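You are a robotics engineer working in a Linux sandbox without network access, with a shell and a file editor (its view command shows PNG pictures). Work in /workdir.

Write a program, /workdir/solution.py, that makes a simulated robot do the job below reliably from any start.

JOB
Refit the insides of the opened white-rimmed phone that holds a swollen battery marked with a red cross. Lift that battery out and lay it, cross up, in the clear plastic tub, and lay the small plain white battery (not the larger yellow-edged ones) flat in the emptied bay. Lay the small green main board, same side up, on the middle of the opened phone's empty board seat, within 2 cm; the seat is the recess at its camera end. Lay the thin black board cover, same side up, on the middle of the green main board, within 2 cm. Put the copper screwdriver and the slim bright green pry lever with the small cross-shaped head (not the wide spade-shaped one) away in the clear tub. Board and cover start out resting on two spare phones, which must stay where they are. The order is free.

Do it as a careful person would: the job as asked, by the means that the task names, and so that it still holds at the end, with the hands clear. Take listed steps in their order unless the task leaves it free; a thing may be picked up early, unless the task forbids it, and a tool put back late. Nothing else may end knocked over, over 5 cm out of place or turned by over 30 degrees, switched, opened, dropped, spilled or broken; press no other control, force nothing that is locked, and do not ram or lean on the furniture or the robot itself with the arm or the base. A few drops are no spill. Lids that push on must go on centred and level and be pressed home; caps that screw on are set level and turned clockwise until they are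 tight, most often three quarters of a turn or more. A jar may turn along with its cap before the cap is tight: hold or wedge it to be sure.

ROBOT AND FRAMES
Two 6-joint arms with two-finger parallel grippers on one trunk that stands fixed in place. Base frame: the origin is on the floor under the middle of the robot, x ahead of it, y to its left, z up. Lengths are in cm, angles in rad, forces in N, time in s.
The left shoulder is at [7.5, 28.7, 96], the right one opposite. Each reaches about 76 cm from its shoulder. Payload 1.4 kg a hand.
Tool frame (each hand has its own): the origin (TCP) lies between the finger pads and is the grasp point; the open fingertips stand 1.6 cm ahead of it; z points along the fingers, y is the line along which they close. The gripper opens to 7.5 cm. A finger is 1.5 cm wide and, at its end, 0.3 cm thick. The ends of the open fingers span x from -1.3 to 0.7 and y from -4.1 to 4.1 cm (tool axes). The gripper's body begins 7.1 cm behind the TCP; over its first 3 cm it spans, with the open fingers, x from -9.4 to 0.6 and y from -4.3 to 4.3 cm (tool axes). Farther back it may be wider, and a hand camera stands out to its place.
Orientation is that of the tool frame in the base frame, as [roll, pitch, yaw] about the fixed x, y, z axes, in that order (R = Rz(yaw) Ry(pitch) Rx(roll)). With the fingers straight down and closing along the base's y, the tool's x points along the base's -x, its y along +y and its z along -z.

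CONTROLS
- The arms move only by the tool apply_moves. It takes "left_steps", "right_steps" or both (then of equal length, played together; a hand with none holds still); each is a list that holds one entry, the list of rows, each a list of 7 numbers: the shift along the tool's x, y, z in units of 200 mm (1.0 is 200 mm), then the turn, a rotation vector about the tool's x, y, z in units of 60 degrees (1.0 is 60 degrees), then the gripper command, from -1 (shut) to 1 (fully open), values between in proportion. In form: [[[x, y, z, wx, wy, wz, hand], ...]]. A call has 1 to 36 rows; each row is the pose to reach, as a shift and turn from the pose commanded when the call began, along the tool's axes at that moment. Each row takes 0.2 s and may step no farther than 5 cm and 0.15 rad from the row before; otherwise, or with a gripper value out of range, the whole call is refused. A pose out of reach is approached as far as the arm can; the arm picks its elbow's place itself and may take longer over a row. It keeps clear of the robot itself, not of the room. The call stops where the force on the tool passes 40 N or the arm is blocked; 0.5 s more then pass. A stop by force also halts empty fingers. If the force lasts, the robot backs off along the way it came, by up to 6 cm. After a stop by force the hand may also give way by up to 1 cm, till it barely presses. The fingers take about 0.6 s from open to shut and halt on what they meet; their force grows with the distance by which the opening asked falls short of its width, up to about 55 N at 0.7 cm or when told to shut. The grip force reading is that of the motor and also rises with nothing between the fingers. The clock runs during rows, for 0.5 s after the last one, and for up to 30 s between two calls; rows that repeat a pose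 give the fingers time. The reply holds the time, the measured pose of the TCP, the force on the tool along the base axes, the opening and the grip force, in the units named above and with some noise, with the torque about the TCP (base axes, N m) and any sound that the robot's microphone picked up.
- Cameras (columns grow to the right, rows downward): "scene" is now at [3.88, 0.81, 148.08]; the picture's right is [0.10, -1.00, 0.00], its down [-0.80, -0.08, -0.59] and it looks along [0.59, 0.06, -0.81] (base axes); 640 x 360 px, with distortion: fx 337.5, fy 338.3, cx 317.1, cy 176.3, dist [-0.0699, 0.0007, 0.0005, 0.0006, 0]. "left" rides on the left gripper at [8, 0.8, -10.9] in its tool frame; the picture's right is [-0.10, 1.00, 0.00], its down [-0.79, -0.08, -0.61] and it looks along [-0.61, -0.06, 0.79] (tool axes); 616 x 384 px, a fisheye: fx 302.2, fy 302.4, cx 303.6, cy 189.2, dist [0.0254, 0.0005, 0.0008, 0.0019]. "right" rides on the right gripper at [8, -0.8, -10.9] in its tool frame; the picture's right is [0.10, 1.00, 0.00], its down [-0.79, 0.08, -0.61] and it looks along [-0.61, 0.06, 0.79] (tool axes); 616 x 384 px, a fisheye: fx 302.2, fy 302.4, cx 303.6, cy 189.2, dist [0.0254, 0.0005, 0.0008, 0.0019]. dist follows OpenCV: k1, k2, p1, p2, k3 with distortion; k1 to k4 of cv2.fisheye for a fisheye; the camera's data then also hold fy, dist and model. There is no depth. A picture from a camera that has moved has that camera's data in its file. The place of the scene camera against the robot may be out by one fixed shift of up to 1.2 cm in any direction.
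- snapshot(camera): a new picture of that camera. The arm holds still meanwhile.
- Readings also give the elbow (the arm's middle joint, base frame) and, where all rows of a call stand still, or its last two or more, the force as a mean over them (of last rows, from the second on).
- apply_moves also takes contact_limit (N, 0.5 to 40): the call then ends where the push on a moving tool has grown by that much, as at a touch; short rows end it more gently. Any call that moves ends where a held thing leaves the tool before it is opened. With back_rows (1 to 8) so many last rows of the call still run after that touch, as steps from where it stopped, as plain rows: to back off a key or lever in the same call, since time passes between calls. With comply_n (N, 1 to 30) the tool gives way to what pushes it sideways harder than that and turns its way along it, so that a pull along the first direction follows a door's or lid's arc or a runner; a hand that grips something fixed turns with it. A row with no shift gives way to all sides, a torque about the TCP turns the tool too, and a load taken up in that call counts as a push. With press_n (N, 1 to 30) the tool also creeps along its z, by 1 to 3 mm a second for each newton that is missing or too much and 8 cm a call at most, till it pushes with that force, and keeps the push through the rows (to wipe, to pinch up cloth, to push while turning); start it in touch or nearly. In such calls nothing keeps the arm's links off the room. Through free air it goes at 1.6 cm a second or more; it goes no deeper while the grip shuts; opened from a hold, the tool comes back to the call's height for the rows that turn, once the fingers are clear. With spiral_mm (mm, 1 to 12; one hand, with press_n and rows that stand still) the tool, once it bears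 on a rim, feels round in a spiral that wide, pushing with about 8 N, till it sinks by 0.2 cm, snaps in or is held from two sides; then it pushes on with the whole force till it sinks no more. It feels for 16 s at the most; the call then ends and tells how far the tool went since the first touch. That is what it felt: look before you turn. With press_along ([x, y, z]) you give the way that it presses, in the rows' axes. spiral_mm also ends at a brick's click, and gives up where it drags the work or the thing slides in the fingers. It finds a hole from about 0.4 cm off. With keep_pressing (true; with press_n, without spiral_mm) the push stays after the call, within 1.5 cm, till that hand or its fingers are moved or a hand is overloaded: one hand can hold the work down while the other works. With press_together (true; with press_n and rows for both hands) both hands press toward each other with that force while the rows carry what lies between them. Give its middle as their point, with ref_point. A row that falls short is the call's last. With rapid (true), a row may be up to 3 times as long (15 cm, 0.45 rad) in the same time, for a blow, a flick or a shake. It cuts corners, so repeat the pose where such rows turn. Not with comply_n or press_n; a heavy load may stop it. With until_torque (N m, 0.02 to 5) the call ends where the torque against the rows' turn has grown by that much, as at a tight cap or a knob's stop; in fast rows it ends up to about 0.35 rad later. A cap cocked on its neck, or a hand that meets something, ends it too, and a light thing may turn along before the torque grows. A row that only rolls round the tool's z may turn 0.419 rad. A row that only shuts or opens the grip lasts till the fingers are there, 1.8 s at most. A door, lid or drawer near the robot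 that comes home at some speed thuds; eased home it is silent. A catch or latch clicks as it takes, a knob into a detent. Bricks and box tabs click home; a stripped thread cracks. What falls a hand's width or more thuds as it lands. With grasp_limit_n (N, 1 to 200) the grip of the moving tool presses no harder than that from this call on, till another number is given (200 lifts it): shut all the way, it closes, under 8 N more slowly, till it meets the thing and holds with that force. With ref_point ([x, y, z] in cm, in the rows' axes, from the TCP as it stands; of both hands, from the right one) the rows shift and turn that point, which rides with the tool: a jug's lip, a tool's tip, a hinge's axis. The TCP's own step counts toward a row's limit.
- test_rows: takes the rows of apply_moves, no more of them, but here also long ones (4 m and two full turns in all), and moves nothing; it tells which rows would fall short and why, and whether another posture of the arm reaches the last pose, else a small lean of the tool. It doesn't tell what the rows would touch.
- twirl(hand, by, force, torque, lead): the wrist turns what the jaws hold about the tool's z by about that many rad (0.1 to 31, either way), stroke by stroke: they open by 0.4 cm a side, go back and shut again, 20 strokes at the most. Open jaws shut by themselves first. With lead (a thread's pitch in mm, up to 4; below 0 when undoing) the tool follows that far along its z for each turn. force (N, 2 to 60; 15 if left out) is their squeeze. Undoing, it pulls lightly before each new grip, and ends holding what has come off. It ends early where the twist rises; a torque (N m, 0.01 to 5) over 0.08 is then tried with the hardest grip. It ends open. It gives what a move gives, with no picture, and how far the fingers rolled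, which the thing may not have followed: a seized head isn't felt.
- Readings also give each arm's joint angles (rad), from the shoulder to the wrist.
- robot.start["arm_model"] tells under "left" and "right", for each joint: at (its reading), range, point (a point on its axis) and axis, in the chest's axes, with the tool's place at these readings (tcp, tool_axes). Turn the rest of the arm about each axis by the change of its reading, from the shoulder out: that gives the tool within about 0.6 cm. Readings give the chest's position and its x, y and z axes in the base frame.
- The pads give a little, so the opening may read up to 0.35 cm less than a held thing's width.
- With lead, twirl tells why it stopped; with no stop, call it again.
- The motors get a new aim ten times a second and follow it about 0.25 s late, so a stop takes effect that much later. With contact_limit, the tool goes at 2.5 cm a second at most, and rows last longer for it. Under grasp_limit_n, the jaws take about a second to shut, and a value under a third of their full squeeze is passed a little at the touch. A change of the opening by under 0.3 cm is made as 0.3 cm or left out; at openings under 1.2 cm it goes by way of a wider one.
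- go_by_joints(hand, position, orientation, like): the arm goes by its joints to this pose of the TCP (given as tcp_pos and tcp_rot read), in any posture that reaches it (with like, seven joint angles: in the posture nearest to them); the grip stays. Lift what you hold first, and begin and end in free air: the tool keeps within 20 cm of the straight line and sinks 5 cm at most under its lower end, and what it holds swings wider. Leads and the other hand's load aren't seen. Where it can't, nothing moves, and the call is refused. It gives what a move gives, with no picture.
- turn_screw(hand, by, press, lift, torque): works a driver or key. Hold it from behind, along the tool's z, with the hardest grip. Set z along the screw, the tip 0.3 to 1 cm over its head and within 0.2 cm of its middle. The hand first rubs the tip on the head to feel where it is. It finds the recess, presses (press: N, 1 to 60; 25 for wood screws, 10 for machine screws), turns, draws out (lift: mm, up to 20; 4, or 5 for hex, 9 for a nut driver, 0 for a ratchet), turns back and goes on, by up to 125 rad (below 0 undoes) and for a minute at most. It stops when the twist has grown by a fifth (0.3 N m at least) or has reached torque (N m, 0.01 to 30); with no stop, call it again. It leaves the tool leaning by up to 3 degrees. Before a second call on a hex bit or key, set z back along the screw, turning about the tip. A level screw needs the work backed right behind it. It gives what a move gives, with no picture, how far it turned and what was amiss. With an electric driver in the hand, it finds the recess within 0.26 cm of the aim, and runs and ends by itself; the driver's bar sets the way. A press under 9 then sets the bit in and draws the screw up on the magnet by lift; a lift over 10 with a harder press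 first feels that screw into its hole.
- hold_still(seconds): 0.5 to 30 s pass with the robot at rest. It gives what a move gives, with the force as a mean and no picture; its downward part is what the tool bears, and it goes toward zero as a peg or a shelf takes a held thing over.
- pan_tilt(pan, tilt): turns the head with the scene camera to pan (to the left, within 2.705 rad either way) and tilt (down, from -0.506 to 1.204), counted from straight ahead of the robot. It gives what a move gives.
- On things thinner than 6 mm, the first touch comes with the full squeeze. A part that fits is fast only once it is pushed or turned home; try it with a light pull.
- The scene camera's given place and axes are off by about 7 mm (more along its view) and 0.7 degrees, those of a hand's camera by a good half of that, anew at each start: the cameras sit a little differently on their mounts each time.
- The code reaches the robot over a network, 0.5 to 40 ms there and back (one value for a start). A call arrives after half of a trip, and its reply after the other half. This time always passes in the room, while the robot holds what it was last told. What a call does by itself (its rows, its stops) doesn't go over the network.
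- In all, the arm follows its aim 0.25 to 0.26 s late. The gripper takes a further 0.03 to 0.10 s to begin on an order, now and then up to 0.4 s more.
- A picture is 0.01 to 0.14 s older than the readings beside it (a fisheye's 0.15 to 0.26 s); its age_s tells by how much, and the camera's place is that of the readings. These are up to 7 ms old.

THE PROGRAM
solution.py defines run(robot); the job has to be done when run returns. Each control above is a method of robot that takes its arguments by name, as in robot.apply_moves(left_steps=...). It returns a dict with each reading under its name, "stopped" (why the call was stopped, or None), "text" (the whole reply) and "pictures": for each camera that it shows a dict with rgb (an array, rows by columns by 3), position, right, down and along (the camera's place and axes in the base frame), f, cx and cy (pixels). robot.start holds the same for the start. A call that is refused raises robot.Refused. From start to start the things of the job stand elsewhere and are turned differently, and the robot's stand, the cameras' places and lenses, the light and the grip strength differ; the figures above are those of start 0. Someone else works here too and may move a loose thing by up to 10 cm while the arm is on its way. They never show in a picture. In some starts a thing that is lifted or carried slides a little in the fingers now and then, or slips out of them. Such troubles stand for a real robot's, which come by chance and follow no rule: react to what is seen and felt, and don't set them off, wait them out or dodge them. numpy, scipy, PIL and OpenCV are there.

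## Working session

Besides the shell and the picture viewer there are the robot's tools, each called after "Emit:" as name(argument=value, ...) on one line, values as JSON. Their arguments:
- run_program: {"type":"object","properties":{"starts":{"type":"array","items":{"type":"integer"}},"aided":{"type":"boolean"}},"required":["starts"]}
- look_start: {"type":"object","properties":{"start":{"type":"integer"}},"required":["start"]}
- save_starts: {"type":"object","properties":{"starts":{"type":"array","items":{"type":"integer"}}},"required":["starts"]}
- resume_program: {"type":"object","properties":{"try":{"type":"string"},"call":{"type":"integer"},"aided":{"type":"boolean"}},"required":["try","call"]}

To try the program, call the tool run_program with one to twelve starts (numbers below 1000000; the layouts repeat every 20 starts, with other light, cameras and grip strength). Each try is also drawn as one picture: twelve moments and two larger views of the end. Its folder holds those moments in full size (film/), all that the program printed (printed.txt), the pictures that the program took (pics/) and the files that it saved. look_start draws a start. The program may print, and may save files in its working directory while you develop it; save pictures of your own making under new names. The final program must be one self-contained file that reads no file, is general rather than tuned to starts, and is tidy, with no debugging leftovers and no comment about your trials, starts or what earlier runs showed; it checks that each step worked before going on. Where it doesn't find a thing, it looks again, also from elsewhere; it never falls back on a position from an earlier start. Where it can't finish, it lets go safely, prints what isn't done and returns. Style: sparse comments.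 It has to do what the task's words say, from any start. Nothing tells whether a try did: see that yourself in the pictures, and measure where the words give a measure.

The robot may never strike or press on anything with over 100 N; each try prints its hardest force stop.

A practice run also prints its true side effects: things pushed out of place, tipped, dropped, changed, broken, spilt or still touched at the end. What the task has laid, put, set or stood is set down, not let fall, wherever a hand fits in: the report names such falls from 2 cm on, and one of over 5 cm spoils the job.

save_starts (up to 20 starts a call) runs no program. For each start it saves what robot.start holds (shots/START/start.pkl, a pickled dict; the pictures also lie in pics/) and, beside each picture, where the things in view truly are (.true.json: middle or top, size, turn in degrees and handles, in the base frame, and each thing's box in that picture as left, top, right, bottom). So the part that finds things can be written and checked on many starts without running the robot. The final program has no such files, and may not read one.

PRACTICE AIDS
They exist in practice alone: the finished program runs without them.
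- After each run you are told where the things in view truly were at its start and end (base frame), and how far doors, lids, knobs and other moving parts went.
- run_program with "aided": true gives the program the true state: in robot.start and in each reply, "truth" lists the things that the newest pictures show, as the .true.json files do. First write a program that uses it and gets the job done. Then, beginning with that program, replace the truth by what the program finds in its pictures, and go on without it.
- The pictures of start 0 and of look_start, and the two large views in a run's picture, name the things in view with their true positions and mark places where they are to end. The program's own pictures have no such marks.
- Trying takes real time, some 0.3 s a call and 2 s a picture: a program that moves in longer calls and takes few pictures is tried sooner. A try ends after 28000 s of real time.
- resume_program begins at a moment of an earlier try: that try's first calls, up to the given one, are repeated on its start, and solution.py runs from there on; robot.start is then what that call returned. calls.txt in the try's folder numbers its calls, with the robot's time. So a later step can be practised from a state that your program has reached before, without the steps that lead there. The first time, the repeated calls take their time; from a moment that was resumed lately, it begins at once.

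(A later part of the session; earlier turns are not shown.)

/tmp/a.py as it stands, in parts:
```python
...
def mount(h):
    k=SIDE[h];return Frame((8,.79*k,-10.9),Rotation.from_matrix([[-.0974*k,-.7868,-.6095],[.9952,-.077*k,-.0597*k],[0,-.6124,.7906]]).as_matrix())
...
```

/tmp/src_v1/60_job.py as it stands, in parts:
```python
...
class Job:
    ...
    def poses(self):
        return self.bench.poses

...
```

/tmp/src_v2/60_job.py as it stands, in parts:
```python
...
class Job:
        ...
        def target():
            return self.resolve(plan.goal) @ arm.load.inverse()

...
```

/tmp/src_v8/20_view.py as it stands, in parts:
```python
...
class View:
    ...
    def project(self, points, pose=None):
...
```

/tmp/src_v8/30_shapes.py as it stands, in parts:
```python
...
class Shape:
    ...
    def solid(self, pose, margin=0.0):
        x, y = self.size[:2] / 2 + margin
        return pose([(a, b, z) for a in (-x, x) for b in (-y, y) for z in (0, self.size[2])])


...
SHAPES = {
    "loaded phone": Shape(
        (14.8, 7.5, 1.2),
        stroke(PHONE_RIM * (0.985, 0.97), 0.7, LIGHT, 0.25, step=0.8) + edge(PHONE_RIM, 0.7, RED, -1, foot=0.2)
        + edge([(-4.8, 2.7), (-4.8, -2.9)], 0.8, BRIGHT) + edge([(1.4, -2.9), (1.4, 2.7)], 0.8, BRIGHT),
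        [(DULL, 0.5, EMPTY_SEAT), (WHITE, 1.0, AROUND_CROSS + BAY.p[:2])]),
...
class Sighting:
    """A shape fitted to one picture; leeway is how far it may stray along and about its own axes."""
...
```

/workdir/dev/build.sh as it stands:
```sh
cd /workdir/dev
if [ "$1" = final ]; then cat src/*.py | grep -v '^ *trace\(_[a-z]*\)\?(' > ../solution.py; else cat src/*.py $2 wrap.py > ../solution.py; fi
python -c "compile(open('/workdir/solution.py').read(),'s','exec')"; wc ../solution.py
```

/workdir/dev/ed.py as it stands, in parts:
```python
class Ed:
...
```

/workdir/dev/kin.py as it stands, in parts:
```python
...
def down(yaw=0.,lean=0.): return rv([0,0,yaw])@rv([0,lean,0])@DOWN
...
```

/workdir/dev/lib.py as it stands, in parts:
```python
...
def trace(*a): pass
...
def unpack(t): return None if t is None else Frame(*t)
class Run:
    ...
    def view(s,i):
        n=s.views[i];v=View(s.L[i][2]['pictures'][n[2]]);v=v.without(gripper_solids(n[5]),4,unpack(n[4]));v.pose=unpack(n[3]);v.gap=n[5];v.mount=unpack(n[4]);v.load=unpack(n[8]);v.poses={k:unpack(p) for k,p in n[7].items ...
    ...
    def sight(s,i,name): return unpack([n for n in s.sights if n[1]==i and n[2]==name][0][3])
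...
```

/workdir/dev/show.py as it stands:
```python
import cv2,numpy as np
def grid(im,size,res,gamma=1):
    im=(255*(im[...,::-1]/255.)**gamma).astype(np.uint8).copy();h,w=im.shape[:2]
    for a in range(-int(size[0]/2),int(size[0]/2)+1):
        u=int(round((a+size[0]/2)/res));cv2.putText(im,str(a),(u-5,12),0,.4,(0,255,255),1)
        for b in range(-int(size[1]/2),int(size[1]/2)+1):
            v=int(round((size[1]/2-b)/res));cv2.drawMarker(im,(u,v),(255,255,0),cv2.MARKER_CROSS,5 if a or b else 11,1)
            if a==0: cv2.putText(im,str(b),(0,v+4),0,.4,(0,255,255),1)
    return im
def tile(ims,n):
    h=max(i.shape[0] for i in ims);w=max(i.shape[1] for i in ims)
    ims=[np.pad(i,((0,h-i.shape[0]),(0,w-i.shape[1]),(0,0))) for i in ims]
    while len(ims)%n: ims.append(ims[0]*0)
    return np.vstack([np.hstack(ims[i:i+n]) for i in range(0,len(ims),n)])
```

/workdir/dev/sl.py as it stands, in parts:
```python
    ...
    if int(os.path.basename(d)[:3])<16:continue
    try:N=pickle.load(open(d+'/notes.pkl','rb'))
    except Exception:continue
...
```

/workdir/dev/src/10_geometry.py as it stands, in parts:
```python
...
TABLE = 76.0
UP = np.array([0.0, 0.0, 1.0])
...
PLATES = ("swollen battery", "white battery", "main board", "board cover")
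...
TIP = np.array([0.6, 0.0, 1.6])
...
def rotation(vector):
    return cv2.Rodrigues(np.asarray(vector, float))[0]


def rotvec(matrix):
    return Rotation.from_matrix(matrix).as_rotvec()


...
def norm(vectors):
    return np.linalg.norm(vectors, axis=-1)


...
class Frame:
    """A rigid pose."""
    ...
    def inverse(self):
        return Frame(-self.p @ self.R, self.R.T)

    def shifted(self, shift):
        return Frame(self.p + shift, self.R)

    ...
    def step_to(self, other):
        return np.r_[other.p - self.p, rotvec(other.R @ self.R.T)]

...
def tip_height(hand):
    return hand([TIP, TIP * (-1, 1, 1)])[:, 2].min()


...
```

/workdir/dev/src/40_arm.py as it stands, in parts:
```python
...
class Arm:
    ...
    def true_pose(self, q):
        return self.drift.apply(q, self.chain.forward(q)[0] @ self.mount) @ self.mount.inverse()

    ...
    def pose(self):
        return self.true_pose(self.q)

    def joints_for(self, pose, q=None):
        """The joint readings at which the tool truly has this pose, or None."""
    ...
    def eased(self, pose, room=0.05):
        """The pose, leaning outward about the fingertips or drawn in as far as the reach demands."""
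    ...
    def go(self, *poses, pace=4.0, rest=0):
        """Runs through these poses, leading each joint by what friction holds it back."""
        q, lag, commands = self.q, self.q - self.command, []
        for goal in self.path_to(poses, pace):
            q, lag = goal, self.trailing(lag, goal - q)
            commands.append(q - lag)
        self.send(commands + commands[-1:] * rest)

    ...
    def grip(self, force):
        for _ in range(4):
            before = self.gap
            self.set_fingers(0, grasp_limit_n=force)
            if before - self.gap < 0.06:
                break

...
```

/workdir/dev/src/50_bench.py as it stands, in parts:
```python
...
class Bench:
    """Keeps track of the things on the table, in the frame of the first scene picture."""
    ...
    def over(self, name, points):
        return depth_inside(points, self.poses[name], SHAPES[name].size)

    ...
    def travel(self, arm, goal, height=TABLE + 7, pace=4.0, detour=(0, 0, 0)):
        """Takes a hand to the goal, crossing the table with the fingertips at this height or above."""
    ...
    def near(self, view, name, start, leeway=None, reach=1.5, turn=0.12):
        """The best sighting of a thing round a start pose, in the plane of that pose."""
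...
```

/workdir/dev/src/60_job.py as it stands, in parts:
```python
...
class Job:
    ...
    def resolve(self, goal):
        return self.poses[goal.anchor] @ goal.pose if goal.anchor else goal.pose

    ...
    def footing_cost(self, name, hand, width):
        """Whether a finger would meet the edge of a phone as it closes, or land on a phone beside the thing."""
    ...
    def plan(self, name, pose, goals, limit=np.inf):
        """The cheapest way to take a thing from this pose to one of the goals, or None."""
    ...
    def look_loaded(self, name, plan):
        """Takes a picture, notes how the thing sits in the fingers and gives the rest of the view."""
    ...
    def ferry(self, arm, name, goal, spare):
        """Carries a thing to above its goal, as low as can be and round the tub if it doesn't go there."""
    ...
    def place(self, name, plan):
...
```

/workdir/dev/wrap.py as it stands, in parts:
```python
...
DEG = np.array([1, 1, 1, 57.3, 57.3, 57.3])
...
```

```bash
cd /workdir/dev; sed -n 186,343p src/30_shapes.py; cat > f129.py <<'E'
from lib import *
R=Run('026_start129');ims=[]
for i in (86,87):
    v=R.view(i);im=cv2.resize((255*(v.rgb[...,::-1]/255)**.7).astype(np.uint8),None,fx=2,fy=2,interpolation=cv2.INTER_CUBIC)
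    for pose,c in((R.sight(66,'tub'),(0,255,255)),([unpack(n[3]) for n in R.sights if n[1]==124 and n[2]=='tub'][1],(255,0,255))):
        for p in v.project(pose(SHAPES['tub'].points)):cv2.circle(im,tuple(int(x*2) for x in p),1,c,-1)
    ims.append(im)
    hand=v.pose@v.mount.inverse()
    for a in np.arange(-1,1.01,.2):
        piv=Frame(TIP)@Frame(R=rotation((0,a,0)))@Frame(-TIP)
        s=Sighting(v,SHAPES['swollen battery'],hand@piv@v.load,(1,1,.15,.08,.08,.1));s2=Sighting(v,s.shape,s.pose,(1,1,.15,.08,.08,.1))
        print(i,'%.1f %.2f %.2f'%(a,s.score,s2.score),s2.pose.p,np.degrees(s2.pose.tilt).round(),s.shape.solid(s2.pose)[:,2].min().round(1))
    break
cv2.imwrite('/tmp/a.png',ims[0])
E
python f129.py
```

```text
}
TUB_WALL = np.vstack([SHAPES["tub"].points - UP * depth for depth in np.arange(0, 4, 0.75)])


def gradients(rgb):
    """The gradient of each channel as a complex number of nearly unit length."""
    rgb = blur(rgb, 0.9)
    values = np.dstack([rgb @ CHANNELS.T, 0.3 * blur(copper(rgb), 0.9)])
    values[..., [LIGHT, BRIGHT]] = np.log(values[..., [LIGHT, BRIGHT]] + 15)
    values[..., [RED, YELLOW]] *= 3 / (rgb.sum(-1, keepdims=True) + 60)
    gx, gy = np.gradient(values, axis=(0, 1))
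    slope = gx + 1j * gy
    return slope / np.hypot(abs(slope), 0.025)


def candidates(view, shape, low, high, z, yaws, count):
    """The best poses of a shape that lies flat at height z with its middle between low and high."""
    middle = np.r_[(np.asarray(low) + high) / 2, z]
    cell = float(np.clip(1.0 * norm(middle - view.pose.p) / view.focal[0], 0.11, 0.22))
    radius = norm(shape.size[:2]) / 2
    if yaws is None:
        yaws = (0, shape.period)
    level = z + np.median(shape.points[:, 2])
    border = int(radius / cell) + 14
    grid = plane_grid(low - border * cell, high + (border + 1) * cell, cell, level)
    pixels = view.project(grid)
    rgb, shown = sample(blur(view.rgb, 0.7) if view.fisheye else view.rgb, pixels), view.shows(pixels)
    slope = gradients(rgb)
    classes = np.moveaxis(colour_classes(rgb) * shown[..., None], -1, 0).astype(np.float32, order="C")
    ways = np.exp(2j * np.pi * np.arange(24) / 24).astype(np.complex64)
    maps = {}
    for channel in set(shape.channel):
        for k, way in enumerate(ways):
            along = (-slope[..., channel] / way).real * shown
            maps[channel, k] = (along * abs(along)).astype(np.float32)
    rows, cols = np.array(shown.shape) - 2 * border
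    ray = middle - view.pose.p

    def cells(points):
        flat = points[:, :2] + np.outer(level - points[:, 2], ray[:2] / ray[2]) - middle[:2]
        return np.clip(np.round(flat / cell).astype(int) + border, 0, 2 * border)

    found = []
    for yaw in np.arange(yaws[0], yaws[1] + 1e-6, min(1.6 * cell / radius, 0.12)):
        pose = lying(*middle, yaw)
        points, out = shape.edges(pose, view.pose, 1.2 * cell)
        turn = np.round(np.arctan2(out[:, 1] * shape.sign, out[:, 0] * shape.sign) * 12 / np.pi).astype(int) % 24
        layers = [maps[key] for key in zip(shape.channel, turn)] + [classes[c] for c in shape.colour]
        total = np.zeros((rows, cols), np.float32)
        for layer, (i, j) in zip(layers, cells(np.vstack([points, pose(shape.spots)])).tolist()):
            total += layer[i:i + rows, j:j + cols]
        for _ in range(2):
            i, j = np.unravel_index(total.argmax(), total.shape)
            found.append((total[i, j], lying(*grid[i + border, j + border, :2], z, yaw)))
            total[max(i - 15, 0):i + 15, max(j - 15, 0):j + 15] = -1e3
    kept = []
    for _, pose in sorted(found, key=lambda item: -item[0]):
        if all(norm(pose.p - k.p) > 1.0 or abs(wrap(pose.yaw - k.yaw, shape.period)) > 0.4 for k in kept):
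            kept.append(pose)
            if len(kept) == count:
                break
    return kept


def edge_offsets(view, pixels, across, channel, sign, reach):
    """Distance in pixels from each point to the nearest fitting edge along across, and its strength."""
    steps = np.arange(-reach - 1.5, reach + 1.6, 0.5)
    along = across[:, ::-1] * (1, -1)
    line = pixels[:, None] + steps[:, None] * across[:, None]
    rgb = sum(sample(view.rgb, line + k * along[:, None]) for k in (-1, 0, 1)) / 3
    index = np.arange(len(pixels))
    values = np.dstack([rgb @ CHANNELS.T / (rgb.mean((1, 2), keepdims=True) + 25), 0.3 * copper(rgb)])
    values = values[index, :, channel] * sign[:, None]
    response = (values[:, :-4] + values[:, 1:-3] - values[:, 3:-1] - values[:, 4:]) / 2
    steps = steps[2:-2]
    best = 1 + (response * (1 - 0.5 * (steps / (reach + 1)) ** 2))[:, 1:-1].argmax(1)
    a, b, c = (response[index, best + k] for k in (-1, 0, 1))
    peak = (b >= a) & (b >= c) & (b > 0)
    offset = steps[best] + peak * 0.25 * (c - a) / np.maximum(2 * b - a - c, 1e-6)
    return offset, peak * b ** 2 / (b ** 2 + 0.08 ** 2)


def stiffness(pose, leeway):
    axes = np.kron(np.eye(2), pose.R) / leeway
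    return axes @ axes.T


def pixel_rates(view, camera, points, across, centre):
    """How far points move along across in the picture as they shift and turn about a centre."""
    moves = [np.broadcast_to(axis, points.shape) for axis in np.eye(3)]
    moves += [np.cross(axis, points - centre) for axis in np.eye(3)]
    shifts = view.project(points + 1e-3 * np.array(moves), camera) - view.project(points, camera)
    return 1e3 * (shifts * across).sum(-1).T


class Sighting:
    """A shape fitted to one picture; leeway is how far it may stray along and about its own axes."""

    FLAT = (1, 1, 1e-4, 1e-5, 1e-5, 0.3)
    LEVEL = (1, 1, 0.5, 1e-5, 1e-5, 0.3)
    LOOSE = (1, 1, 0.5, 0.1, 0.1, 0.3)

    def __init__(self, view, shape, pose, leeway=FLAT):
        self.view, self.shape, self.pose = view, shape, pose
        prior = stiffness(pose, leeway)
        pixel = norm(pose.p - view.pose.p) / view.focal[0]
        for reach in (max(0.3 / pixel, 2), max(0.2 / pixel, 2), 2.5, 2, 2):
            points, across, offset, strength, shown = self.measure(pixel, reach)
            J = pixel_rates(view, view.pose, points, across, self.pose.p)
            step = np.zeros(6)
            for scale in (reach, 0.5 * reach, 0.35 * reach):
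                weight = strength * shown / (1 + ((offset - J @ step) / scale) ** 2) ** 2 / 0.7 ** 2
                pull = (J.T * weight) @ offset + prior @ self.pose.step_to(pose)
                step = np.linalg.solve((J.T * weight) @ J + prior, pull)
            self.pose = self.pose.nudged(step)
        slack = max(shape.slack / pixel, 1.5)
        _, _, offset, strength, shown = self.measure(pixel, slack + 0.5)
        self.marks, self.shown = strength * np.exp(-(offset / slack) ** 2) * shown, shown
        # The edges and each of the colours have to fit; what is hidden counts as doubtful.
        self.score = self.outline = np.average(self.marks, weights=np.where(shown, 1, 0.1))
        telling = self.marks[shown & np.isin(shape.channel, shape.telltale)]
        self.score *= ramp((telling.sum() + 0.8) / (len(telling) + 2), 0.05, 0.35)
        self.score *= np.prod([self.colour_fit(colour) for colour in set(shape.colour)])
        self.seen = shown.mean()

    def colour_fit(self, colour):
        """How well the worst patch of this colour fits."""
        chosen = self.shape.colour == colour
        pixels, patch = self.view.project(self.pose(self.shape.spots[chosen])), self.shape.patch[chosen]
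        shown = self.view.shows(pixels)
        fit = (colour_classes(sample(self.view.rgb, pixels))[:, colour] + 1) / 2
        weight = np.where(shown, 1, 0.1)
        fit[~shown] = np.average(np.where(shown, fit, 0.5), weights=weight)
        return min(np.average(fit[patch == k], weights=weight[patch == k]) for k in set(patch))

    def measure(self, pixel, reach):
        points, out = self.shape.edges(self.pose, self.view.pose, pixel)
        pixels = self.view.project(points)
        along = self.view.project(points + 0.01 * np.cross(self.pose.R[:, 2], out)) - pixels
        across = along[:, ::-1] * (1, -1) / (norm(along)[:, None] + 1e-12)
        across *= np.sign(((self.view.project(points + 0.01 * out) - pixels) * across).sum(1))[:, None]
        offset, strength = edge_offsets(self.view, pixels, across, self.shape.channel, self.shape.sign, reach)
        return points, across, offset, strength, self.view.shows(pixels)


def search(view, shape, low, high, z, yaws=None, leeway=Sighting.FLAT, frame=Frame()):
    """Sightings of a shape that lies flat in this frame with its middle between low and high, best first."""
    local = copy(view)
    local.pose = frame.inverse() @ view.pose
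    eye, sight = local.pose.p[:2], 1.3 * (view.pose.p[2] - TABLE) + 14
    low, high = (np.clip(corner, eye - sight, eye + sight) for corner in (low, high))
    poses = candidates(local, shape, low, high, z, yaws, 3 if norm(high - low) < 20 else 8)
    return sorted((Sighting(view, shape, frame @ pose, leeway) for pose in poses), key=lambda s: -s.score)


FINGER_OUTLINE = np.array([(0.65, 2.28, -4.85), (0.65, 1.75, -3.59), (0.63, 0.75, -1.18), (0.61, 0.27, 1.6),
                           (0.53, 0.03, 1.62), (-0.61, 0.01, 1.5), (-2.17, 0.04, -0.35), (-4.72, 0.22, -3.14)])

86 -1.0 0.50 0.50 [53.51 -4.6  82.12] 56.0 79.4
86 -0.8 0.50 0.49 [53.5  -4.6  82.12] 54.0 79.4
86 -0.6 0.47 0.48 [53.52 -4.61 82.11] 53.0 79.4
86 -0.4 0.39 0.40 [53.17 -4.7  82.03] 36.0 80.0
86 -0.2 0.30 0.35 [53.04 -4.58 81.96] 19.0 80.8
86 -0.0 0.15 0.15 [53.18 -4.58 81.79] 3.0 81.6
86 0.2 0.10 0.11 [53.08 -4.5  81.83] 8.0 81.4
86 0.4 0.09 0.12 [52.43 -4.49 82.06] 22.0 80.8
86 0.6 0.08 0.08 [53.25 -4.12 81.37] 33.0 79.5
86 0.8 0.06 0.04 [53.15 -4.7  81.19] 47.0 78.7
86 1.0 0.08 0.09 [52.89 -4.66 81.2 ] 57.0 78.1
```

View /tmp/a.png

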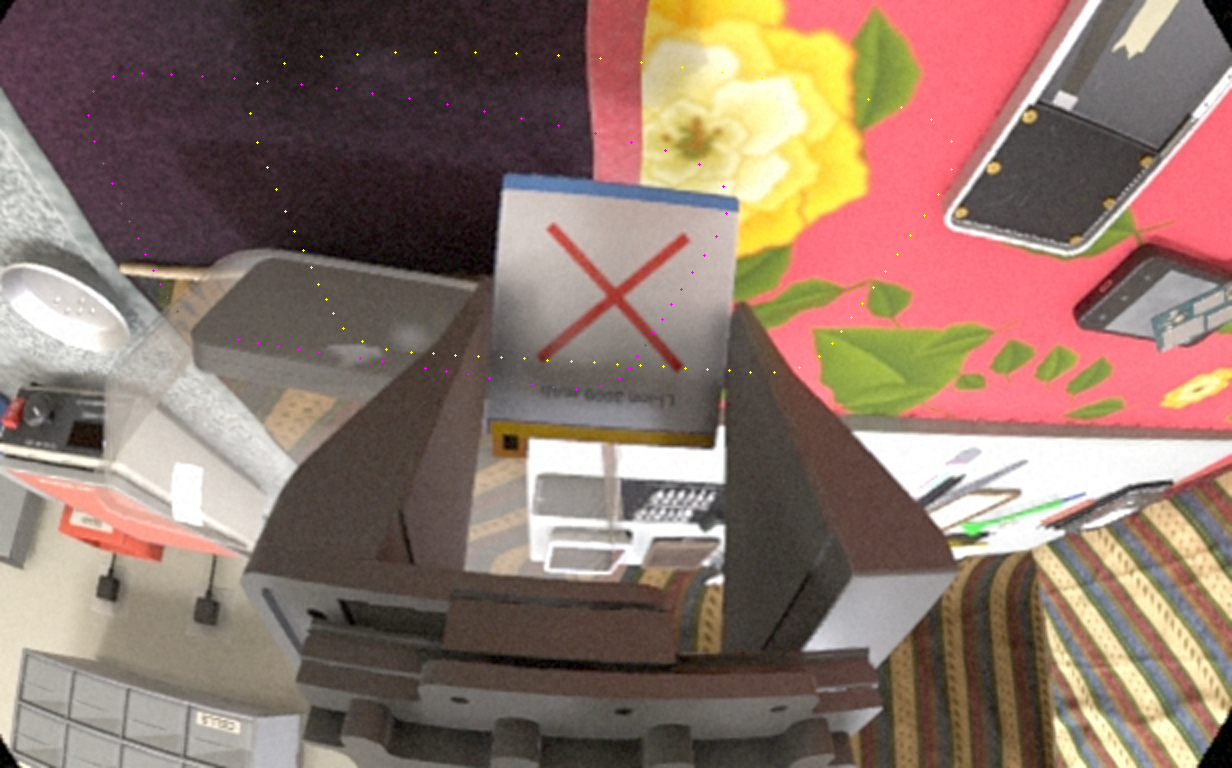

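```bash
cd /workdir/dev; sed -n 80,92p ../runs/026_start129/calls.txt | cut -c1-100; ls ../runs/026_start129/film; python - <<'E'
from lib import *
R=Run('026_start129')
for i in range(79,90):
    c=R.L[i]
    if c[0]=='apply_moves':print(i,c[2]['clock'],c[2]['right_tcp_pos'],c[2]['right_contact_force'],c[2]['right_finger_gap'],c[2]['right_grasp_force'],[k for k in c[2] if 'sound' in k], list(c[2].get('pictures',{})))
print(R.L[85][2]['text'][-600:]);print(R.L[88][2]['text'][-300:])
ims=[cv2.resize((255*(R.view(i).rgb[...,::-1]/255)**.7).astype(np.uint8)[60:330,:400],None,fx=2,fy=2,interpolation=cv2.INTER_CUBIC) for i in (84,86,87,89)]
cv2.imwrite('/tmp/a.png',tile(ims,2))
E
```

```text
80 163.1 s apply_moves
81 164.2 s apply_moves
82 166.2 s apply_moves
83 167.1 s apply_moves
84 167.1 s snapshot
85 171.2 s apply_moves
86 171.2 s snapshot
87 171.8 s snapshot
88 175.4 s apply_moves
89 175.5 s snapshot
90 177.6 s apply_moves
91 178.9 s apply_moves
92 178.9 s snapshot
00_0s.png
01_25s.png
02_51s.png
03_72s.png
04_107s.png
05_144s.png
06_181s.png
07_228s.png
08_286s.png
09_339s.png
10_421s.png
11_494s.png
80 163.1 [43.08, 8.97, 78.7] [-2.8, -2.7, 5.6] 5.74 11.4 [] []
81 164.2 [43.09, 8.98, 78.7] [-3.3, -3.1, 5.8] 5.74 12.1 [] []
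82 166.2 [43.22, 8.84, 78.79] [-4.3, -5.5, 0.5] 5.74 12.4 [] []
83 167.1 [43.3, 8.92, 79.71] [5.2, 5.2, 0.6] 5.74 12.4 [] []
85 171.2 [52.33, -6.33, 83.47] [4.4, 1.8, 0.6] 5.74 13.0 [] []
88 175.4 [43.96, 7.98, 82.86] [2.2, 1.9, 0.8] 5.74 12.8 [] []
0.065, 0.0, 1.81, 1.396, 1.576, -0.347]
left_elbow: [6.18, 30.2, 122.3]
right_tcp_pos: [52.33, -6.33, 83.47]
right_tcp_rot: [-3.117, 0.338, -3.103]
right_contact_force: [4.4, 1.8, 0.6]
right_mean force: [4.96, 3.21, 0.9]
right_moment: [0.02, 0.15, -0.03]
right_finger_gap: 5.74
right_grasp_force: 13.0
right_joint angles: [0.49, 0.972, 0.0, 0.967, 0.908, 1.738, 0.431]
right_elbow: [26.98, -18.81, 110.89]
right joints allow a turn about the tool's z of: [1.571, -2.443]
chest position: [0.01, 0.0, 96.0]
chest axes: [[1.0, 0.0, 0.0], [0.0, 1.0, 0.0], [0.0, 0.0, 1.0]]
head pan, tilt: [-0.098, 1.051]
8
right_joint angles: [0.784, 1.166, 0.0, 0.613, 1.126, 1.717, 0.623]
right_elbow: [24.61, -11.49, 106.4]
right joints allow a turn about the tool's z of: [1.396, -2.793]
chest position: [0.01, 0.0, 96.0]
chest axes: [[1.0, 0.0, 0.0], [0.0, 1.0, 0.0], [0.0, 0.0, 1.0]]
head pan, tilt: [-0.098, 1.051]
```

View /tmp/a.png

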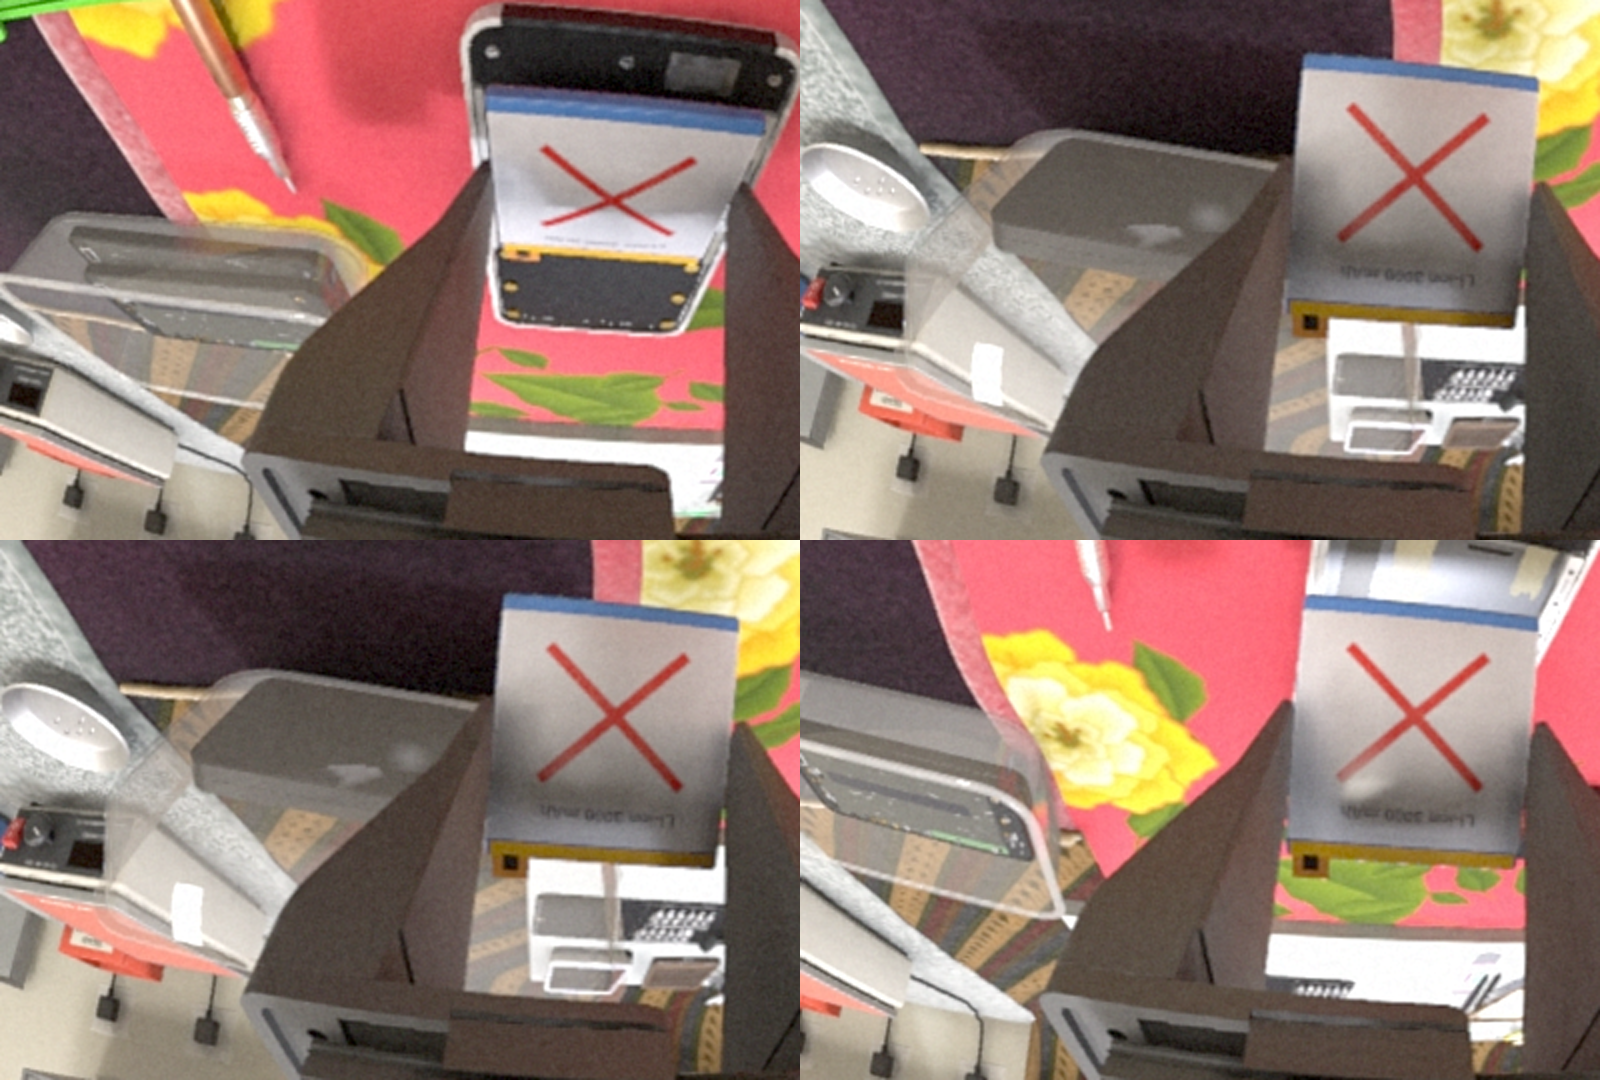

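```bash
cd /workdir/dev; cp -r src /tmp/src_v9; cat ed.py; cat > sw.py <<'E'
from lib import *
def swung(a):
    R=rotation((0,a,0));return Frame(TIP-R@TIP,R)
n=m=0
for d in sorted(glob.glob('/workdir/runs/02[1-6]_start*')):
    N=pickle.load(open(d+'/notes.pkl','rb'))
    H=[x for x in N if x[0]=='sight' and x[5]=='held' and x[2] in PLATES];n+=len(H)
    low=[x for x in H if x[4]<1.1*Bench.SURE[x[2]]]
    if not low:continue
    R=Run(os.path.basename(d))
    for x in low:
        if x[1] not in R.views:continue
        v=R.view(x[1]);hand=v.pose@v.mount.inverse();m+=1;t=time.time()
        S=[(Sighting(v,SHAPES[x[2]],hand@swung(a)@v.load,(1,1,.15,.08,.08,.1)),a) for a in np.linspace(-1.1,1.1,12)]
        s,a=max(S,key=lambda s:s[0].score)
        if s.score>1.15*x[4]:print(R.name[1:].replace('start',''),x[1],x[2][:7],'%.2f -> %.2f at %.1f'%(x[4],s.score,a),(v.load.step_to(hand.inverse()@s.pose)*DEG).round(1),'%.2fs'%(time.time()-t))
print(n,m)
E
python sw.py | head -60
```

```text
class Ed:
    def __init__(s,p):
        import glob;s.p=glob.glob('/workdir/dev/src/'+p+'*')[0];s.s=open(s.p).read()
    def __call__(s,a,b):
        assert s.s.count(a)==1,(a,s.s.count(a));s.s=s.s.replace(a,b);open(s.p,'w').write(s.s)
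    def between(s,a,b,new):
        assert s.s.count(a)==1,(a,s.s.count(a));i=s.s.index(a);j=s.s.index(b,i+len(a)) if b else len(s.s);s.s=s.s[:i]+new+s.s[j:];open(s.p,'w').write(s.s)
21_12 59 swollen 0.54 -> 0.65 at -0.1 [-0.   0.  -0.1  0.6 -2.5  0.3] 0.07s
21_14 56 swollen 0.39 -> 0.50 at -0.1 [-0.3  0.3 -0.   0.2 -1.2 -0.4] 0.07s
21_14 58 swollen 0.45 -> 0.54 at 0.1 [ 0.  -0.  -0.   0.6 -1.2 -0.1] 0.07s
21_14 60 swollen 0.44 -> 0.57 at -0.3 [ 0.1 -0.  -0.1  1.2 -0.9 -0.3] 0.07s
21_14 63 swollen 0.50 -> 0.58 at -0.1 [ 0.1  0.  -0.2  0.9 -0.6  0. ] 0.07s
21_14 127 white b 0.53 -> 0.63 at -0.1 [ 0.1  0.  -0.  -0.8 -1.2 -0.3] 0.07s
21_14 198 main bo 0.44 -> 0.56 at -0.1 [ 0.  -0.   0.  -3.7 -0.   0.1] 0.06s
21_14 200 main bo 0.46 -> 0.60 at -0.1 [-0.  -0.   0.  -3.8  0.2 -0.3] 0.06s
21_19 204 board c 0.52 -> 0.64 at -0.1 [ 0.   0.  -0.2 -0.5 -1.6 -0.5] 0.06s
21_3 62 swollen 0.49 -> 0.58 at 0.1 [ 0.1 -0.  -0.1  0.9 -1.4  0.1] 0.06s
21_3 174 swollen 0.51 -> 0.61 at 0.1 [-0.3  0.1  0.5  0.4  0.1  0.4] 0.06s
21_3 176 swollen 0.47 -> 0.60 at -0.1 [-0.3  0.1  0.4  1.1  0.2  1.3] 0.06s
21_3 179 swollen 0.46 -> 0.61 at 0.1 [-0.3  0.1  0.4  0.4  1.1  1.1] 0.06s
21_6 63 swollen 0.43 -> 0.50 at -0.1 [ 0.  -0.  -0.1 -0.2 -0.3 -0. ] 0.06s
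21_6 106 white b 0.38 -> 0.56 at 0.1 [-0.1 -0.  -0.  -2.   0.8  1. ] 0.06s
21_6 110 white b 0.43 -> 0.55 at 0.1 [-0.  -0.  -0.  -2.5  0.7  1.1] 0.06s
23_49 38 swollen 0.52 -> 0.67 at 0.1 [-0.2  0.1  0.3 -0.   0.7  0.5] 0.06s
23_58 56 swollen 0.48 -> 0.75 at -0.3 [ -0.3   0.1   0.3  -2.3 -11.8  -0.5] 0.06s
23_69 34 swollen 0.49 -> 0.57 at 0.1 [-0.3  0.3  0.3 -0.1 -0.6  0.3] 0.06s
24_70 31 swollen 0.54 -> 0.66 at -0.3 [ 0.  -0.   0.2 -3.5 -0.2 -2.2] 0.06s
24_72 156 white b 0.56 -> 0.65 at 0.1 [-0.   0.   0.1 -0.7  0.1 -0.3] 0.07s
24_73 113 white b 0.51 -> 0.60 at 0.1 [ 0.   0.   0.1 -0.2 -2.1  0.2] 0.06s
24_74 38 swollen 0.54 -> 0.63 at 0.1 [-0.2  0.   0.3  0.6 -0.7  0.8] 0.06s
24_76 107 white b 0.50 -> 0.63 at 0.1 [-0.   0.   0.  -0.8  0.4 -0.3] 0.07s
24_78 132 white b 0.53 -> 0.69 at 0.1 [ 0.   0.  -0.  -1.1 -1.2 -0.7] 0.07s
25_100 35 swollen 0.46 -> 0.58 at 0.1 [-0.2  0.   0.3  0.9 -1.   0.4] 0.06s
25_100 136 white b 0.55 -> 0.67 at -0.1 [ 0.2  0.2 -0.1 -1.4 -2.9 -0.4] 0.07s
25_100 139 white b 0.50 -> 0.62 at -0.1 [ 0.2  0.  -0.2 -0.7 -2.5 -0.2] 0.06s
25_100 141 white b 0.46 -> 0.59 at -0.1 [ 0.1 -0.1 -0.1 -2.2 -2.8 -0.9] 0.06s
25_109 84 swollen 0.52 -> 0.62 at 0.1 [-0.  -0.   0.   1.6  0.2  1. ] 0.06s
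25_114 34 swollen 0.50 -> 0.59 at -0.1 [-0.2  0.   0.3  0.7 -0.8  0.6] 0.06s
25_114 136 white b 0.50 -> 0.58 at 0.1 [ 0.1 -0.   0.  -0.7 -1.9 -0.4] 0.06s
25_114 138 white b 0.55 -> 0.66 at -0.1 [ 0.   0.   0.  -0.4 -2.1  0.1] 0.06s
25_88 123 white b 0.53 -> 0.61 at -0.1 [ 0.   0.   0.  -0.5  0.7 -0.2] 0.06s
25_88 125 white b 0.56 -> 0.70 at -0.1 [-0.   0.   0.1 -0.5  0.5 -0.1] 0.06s
26_129 86 swollen 0.26 -> 0.54 at -0.7 [ -0.2  -0.   -0.2  -1.8 -53.2  -0.5] 0.06s
26_129 87 swollen 0.30 -> 0.50 at -0.9 [ -0.2   0.   -0.2  -1.  -54.6  -0.6] 0.06s
26_129 89 swollen 0.42 -> 0.61 at -0.9 [ -0.7  -0.   -0.    0.1 -50.9  -7.1] 0.06s
26_129 92 swollen 0.27 -> 0.55 at -0.5 [ -0.2   0.1  -0.4  -8.2 -20.2  -5.6] 0.06s
26_134 33 swollen 0.49 -> 0.56 at -0.1 [-0.2  0.   0.3  0.7 -1.1  0.1] 0.06s
26_134 147 white b 0.40 -> 0.48 at -0.1 [ 0.1 -0.  -0.  -0.9 -1.7 -0.5] 0.06s
26_134 149 white b 0.37 -> 0.44 at -0.1 [ 0.   0.   0.  -0.7 -2.1 -0. ] 0.06s
26_134 181 main bo 0.31 -> 0.35 at 0.1 [-0.   0.   0.1 -0.2  2.7 -0.5] 0.06s
26_134 184 main bo 0.28 -> 0.37 at 0.1 [0.1 0.  0.  0.7 3.5 0.1] 0.06s
26_140 38 swollen 0.50 -> 0.64 at -0.1 [-0.  -0.   0.  -0.3  0.8 -0.1] 0.06s
26_140 210 main bo 0.46 -> 0.63 at 0.1 [-0.1 -0.   0.2  0.3  5.2  0.3] 0.06s
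26_149 131 white b 0.53 -> 0.67 at 0.1 [ 0.1 -0.  -0.2 -1.7  2.1 -0.7] 0.06s
26_160 41 swollen 0.46 -> 0.58 at -0.1 [-0.1  0.3  0.3  0.  -0.7 -0.3] 0.06s
26_160 43 swollen 0.52 -> 0.64 at 0.1 [-0.3  0.   0.5  0.9 -1.2  1.3] 0.06s
26_160 46 swollen 0.50 -> 0.64 at 0.1 [-0.2  0.   0.3  0.5 -0.6  0.2] 0.06s
26_160 53 swollen 0.52 -> 0.60 at 0.1 [-0.   0.   0.  -0.2  0.3  0. ] 0.06s
26_90 51 swollen 0.54 -> 0.62 at -0.3 [-0.   0.1 -0.2 -1.  -0.3 -1.7] 0.06s
26_90 131 white b 0.57 -> 0.69 at 0.1 [ 0.1  0.1 -0.  -0.5 -1.5 -0.5] 0.06s
973 106
```

```bash
cd /workdir/dev; python - <<'E'
from ed import Ed
e=Ed('60')
e('''class Job:
''','''def swing(angle):
    """The turn of a pinched thing about the line between the fingertips, in the tool's frame."""
    return Frame(TIP, rotation((0, angle, 0))) @ Frame(-TIP)


class Job:
''')
e('''                cost += 0.4 * abs(shift) + 2 * (turn not in grip.turns) + self.footing_cost(name, hand, width)
''','''                # A heavy thing that is pinched beside its middle may swing down.
                cost += (2 if "battery" in name else 0.4) * abs(shift)
                cost += 2 * (turn not in grip.turns) + self.footing_cost(name, hand, width)
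''')
e('''        slid = self.bench.near(view, name, self.poses[name], (1, 1, 0.15, tilt, tilt, 0.1), reach=1.0)
''','''        leeway = (1, 1, 0.15, tilt, tilt, 0.1)
        slid = self.bench.near(view, name, self.poses[name], leeway, reach=1.0)
''')
e('''            found = slid
''','''            found = slid
        if name in PLATES and found.score < 1.1 * Bench.SURE[name]:
            starts = [arm.pose @ swing(angle) @ arm.load for angle in np.linspace(-1.3, 1.3, 14)]
            swung = max((Sighting(view, shape, start, leeway) for start in starts), key=lambda s: s.score)
            if swung.score > 1.25 * found.score and norm(self.poses[name].step_to(swung.pose)[3:]) > 0.15:
                trace("    SWUNG", found.score, swung.score)
                found = swung
''')
e.between('''    def ferry(self''','''    def place(self''','''    def ferry(self, name, plan, goal, spare):
        """Carries a thing to above its goal, as low as can be and round the tub if it doesn't go there."""
        arm, shape = plan.arm, SHAPES[name]

        def leg(target, obstacle, detour=(0, 0, 0)):
            hang = max(hand(TIP)[2] - min(shape.solid(hand @ arm.load)[:, 2].min(), tip_height(hand))
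                       for hand in (arm.raised(pose, TABLE + obstacle + spare) for pose in (arm.pose, target)))
            height = TABLE + obstacle + spare + hang
            self.bench.travel(arm, target.shifted(UP * (height - target(TIP)[2])), height, 2.5, detour)

        start, end, radius = arm.pose(TIP), goal(TIP), norm(shape.size) / 2
        aside = np.cross(end - start, UP) / (norm(end - start) + 1e-6)
        for shift in (0, 3, -3, 6, -6, 9, -9):
            via = (start + end) / 2 + shift * aside
            if self.over("tub", np.linspace([start, via], [via, end], 12)).max() < -radius - 0.8:
                leg(goal, SHAPES["spare phone"].size[2] + SHAPES["main board"].size[2], shift * aside)
                return
        # A plate that has swung down would drag the tub along, so it is watched while it crosses the rim.
        rim = SHAPES["tub"].size[2]
        first, last = (arm.raised(pose, TABLE + rim + spare) for pose in (arm.pose, goal))
        for share in np.linspace(0, 1, int(norm(end - start) / 4) + 2)[1:-1] if name in PLATES else ():
            if abs(self.over("tub", start + share * (end - start))) < radius - 0.4:
                leg(arm.between(first, last, share), rim)
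                self.look_loaded(name, plan)
        leg(goal, rim)

''')
e('''            return self.resolve(goal) @ arm.load.inverse()
''','''            # A thing that has swung far between the fingertips swings back as it lands.
            angle = rotvec(arm.load.R @ plan.grasp.R)[1]
            return self.resolve(goal) @ (swing(np.clip(angle, -0.2, 0.2) - angle) @ arm.load).inverse()
''')
e("self.ferry(arm, name, goal, spare)","self.ferry(name, plan, goal, spare)")
e=Ed('40')
e('''    def spaced(self''','''    def raised(self, pose, height):
        return self.eased(pose.shifted(UP * max(height - pose(TIP)[2], 0)))

    def between(self, first, last, share):
        """A pose on the fingertips' straight way, turned as the joints would turn the hand there."""
        pose = self.true_pose((1 - share) * self.joints_for(first) + share * self.joints_for(last))
        return pose.shifted((1 - share) * first(TIP) + share * last(TIP) - pose(TIP))

    def spaced(self''')
e=Ed('50')
e.between('''            way = [arm.eased(pose.shifted''','''        arm.go(*way''','''            way = [arm.raised(pose, height) for pose in (arm.pose, goal)]
            if norm(detour) > 1:
                way.insert(1, arm.eased(arm.between(*way, 0.5).shifted(detour)))
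''')
E
sh build.sh
```

```text
 1794 10978 89041 ../solution.py
```

```bash
cd /workdir/dev; python - <<'E'
from ed import Ed
e=Ed('60')
e.between('''        rim = SHAPES["tub"].size[2]
        first''','''        leg(goal, rim)''','''        rim, legs = SHAPES["tub"].size[2], int(norm(end - start) / 4) + 1 if name in PLATES else 1
        ends = [arm.raised(pose, TABLE + rim + spare) for pose in (arm.pose, goal)]
        for stop in [arm.between(*ends, k / legs) for k in range(1, legs)]:
            if abs(self.over("tub", stop(TIP))) < radius - 0.4:
                leg(stop, rim)
                self.look_loaded(name, plan)
''')
E
sh build.sh
```

```text
 1794 10977 89022 ../solution.py
```

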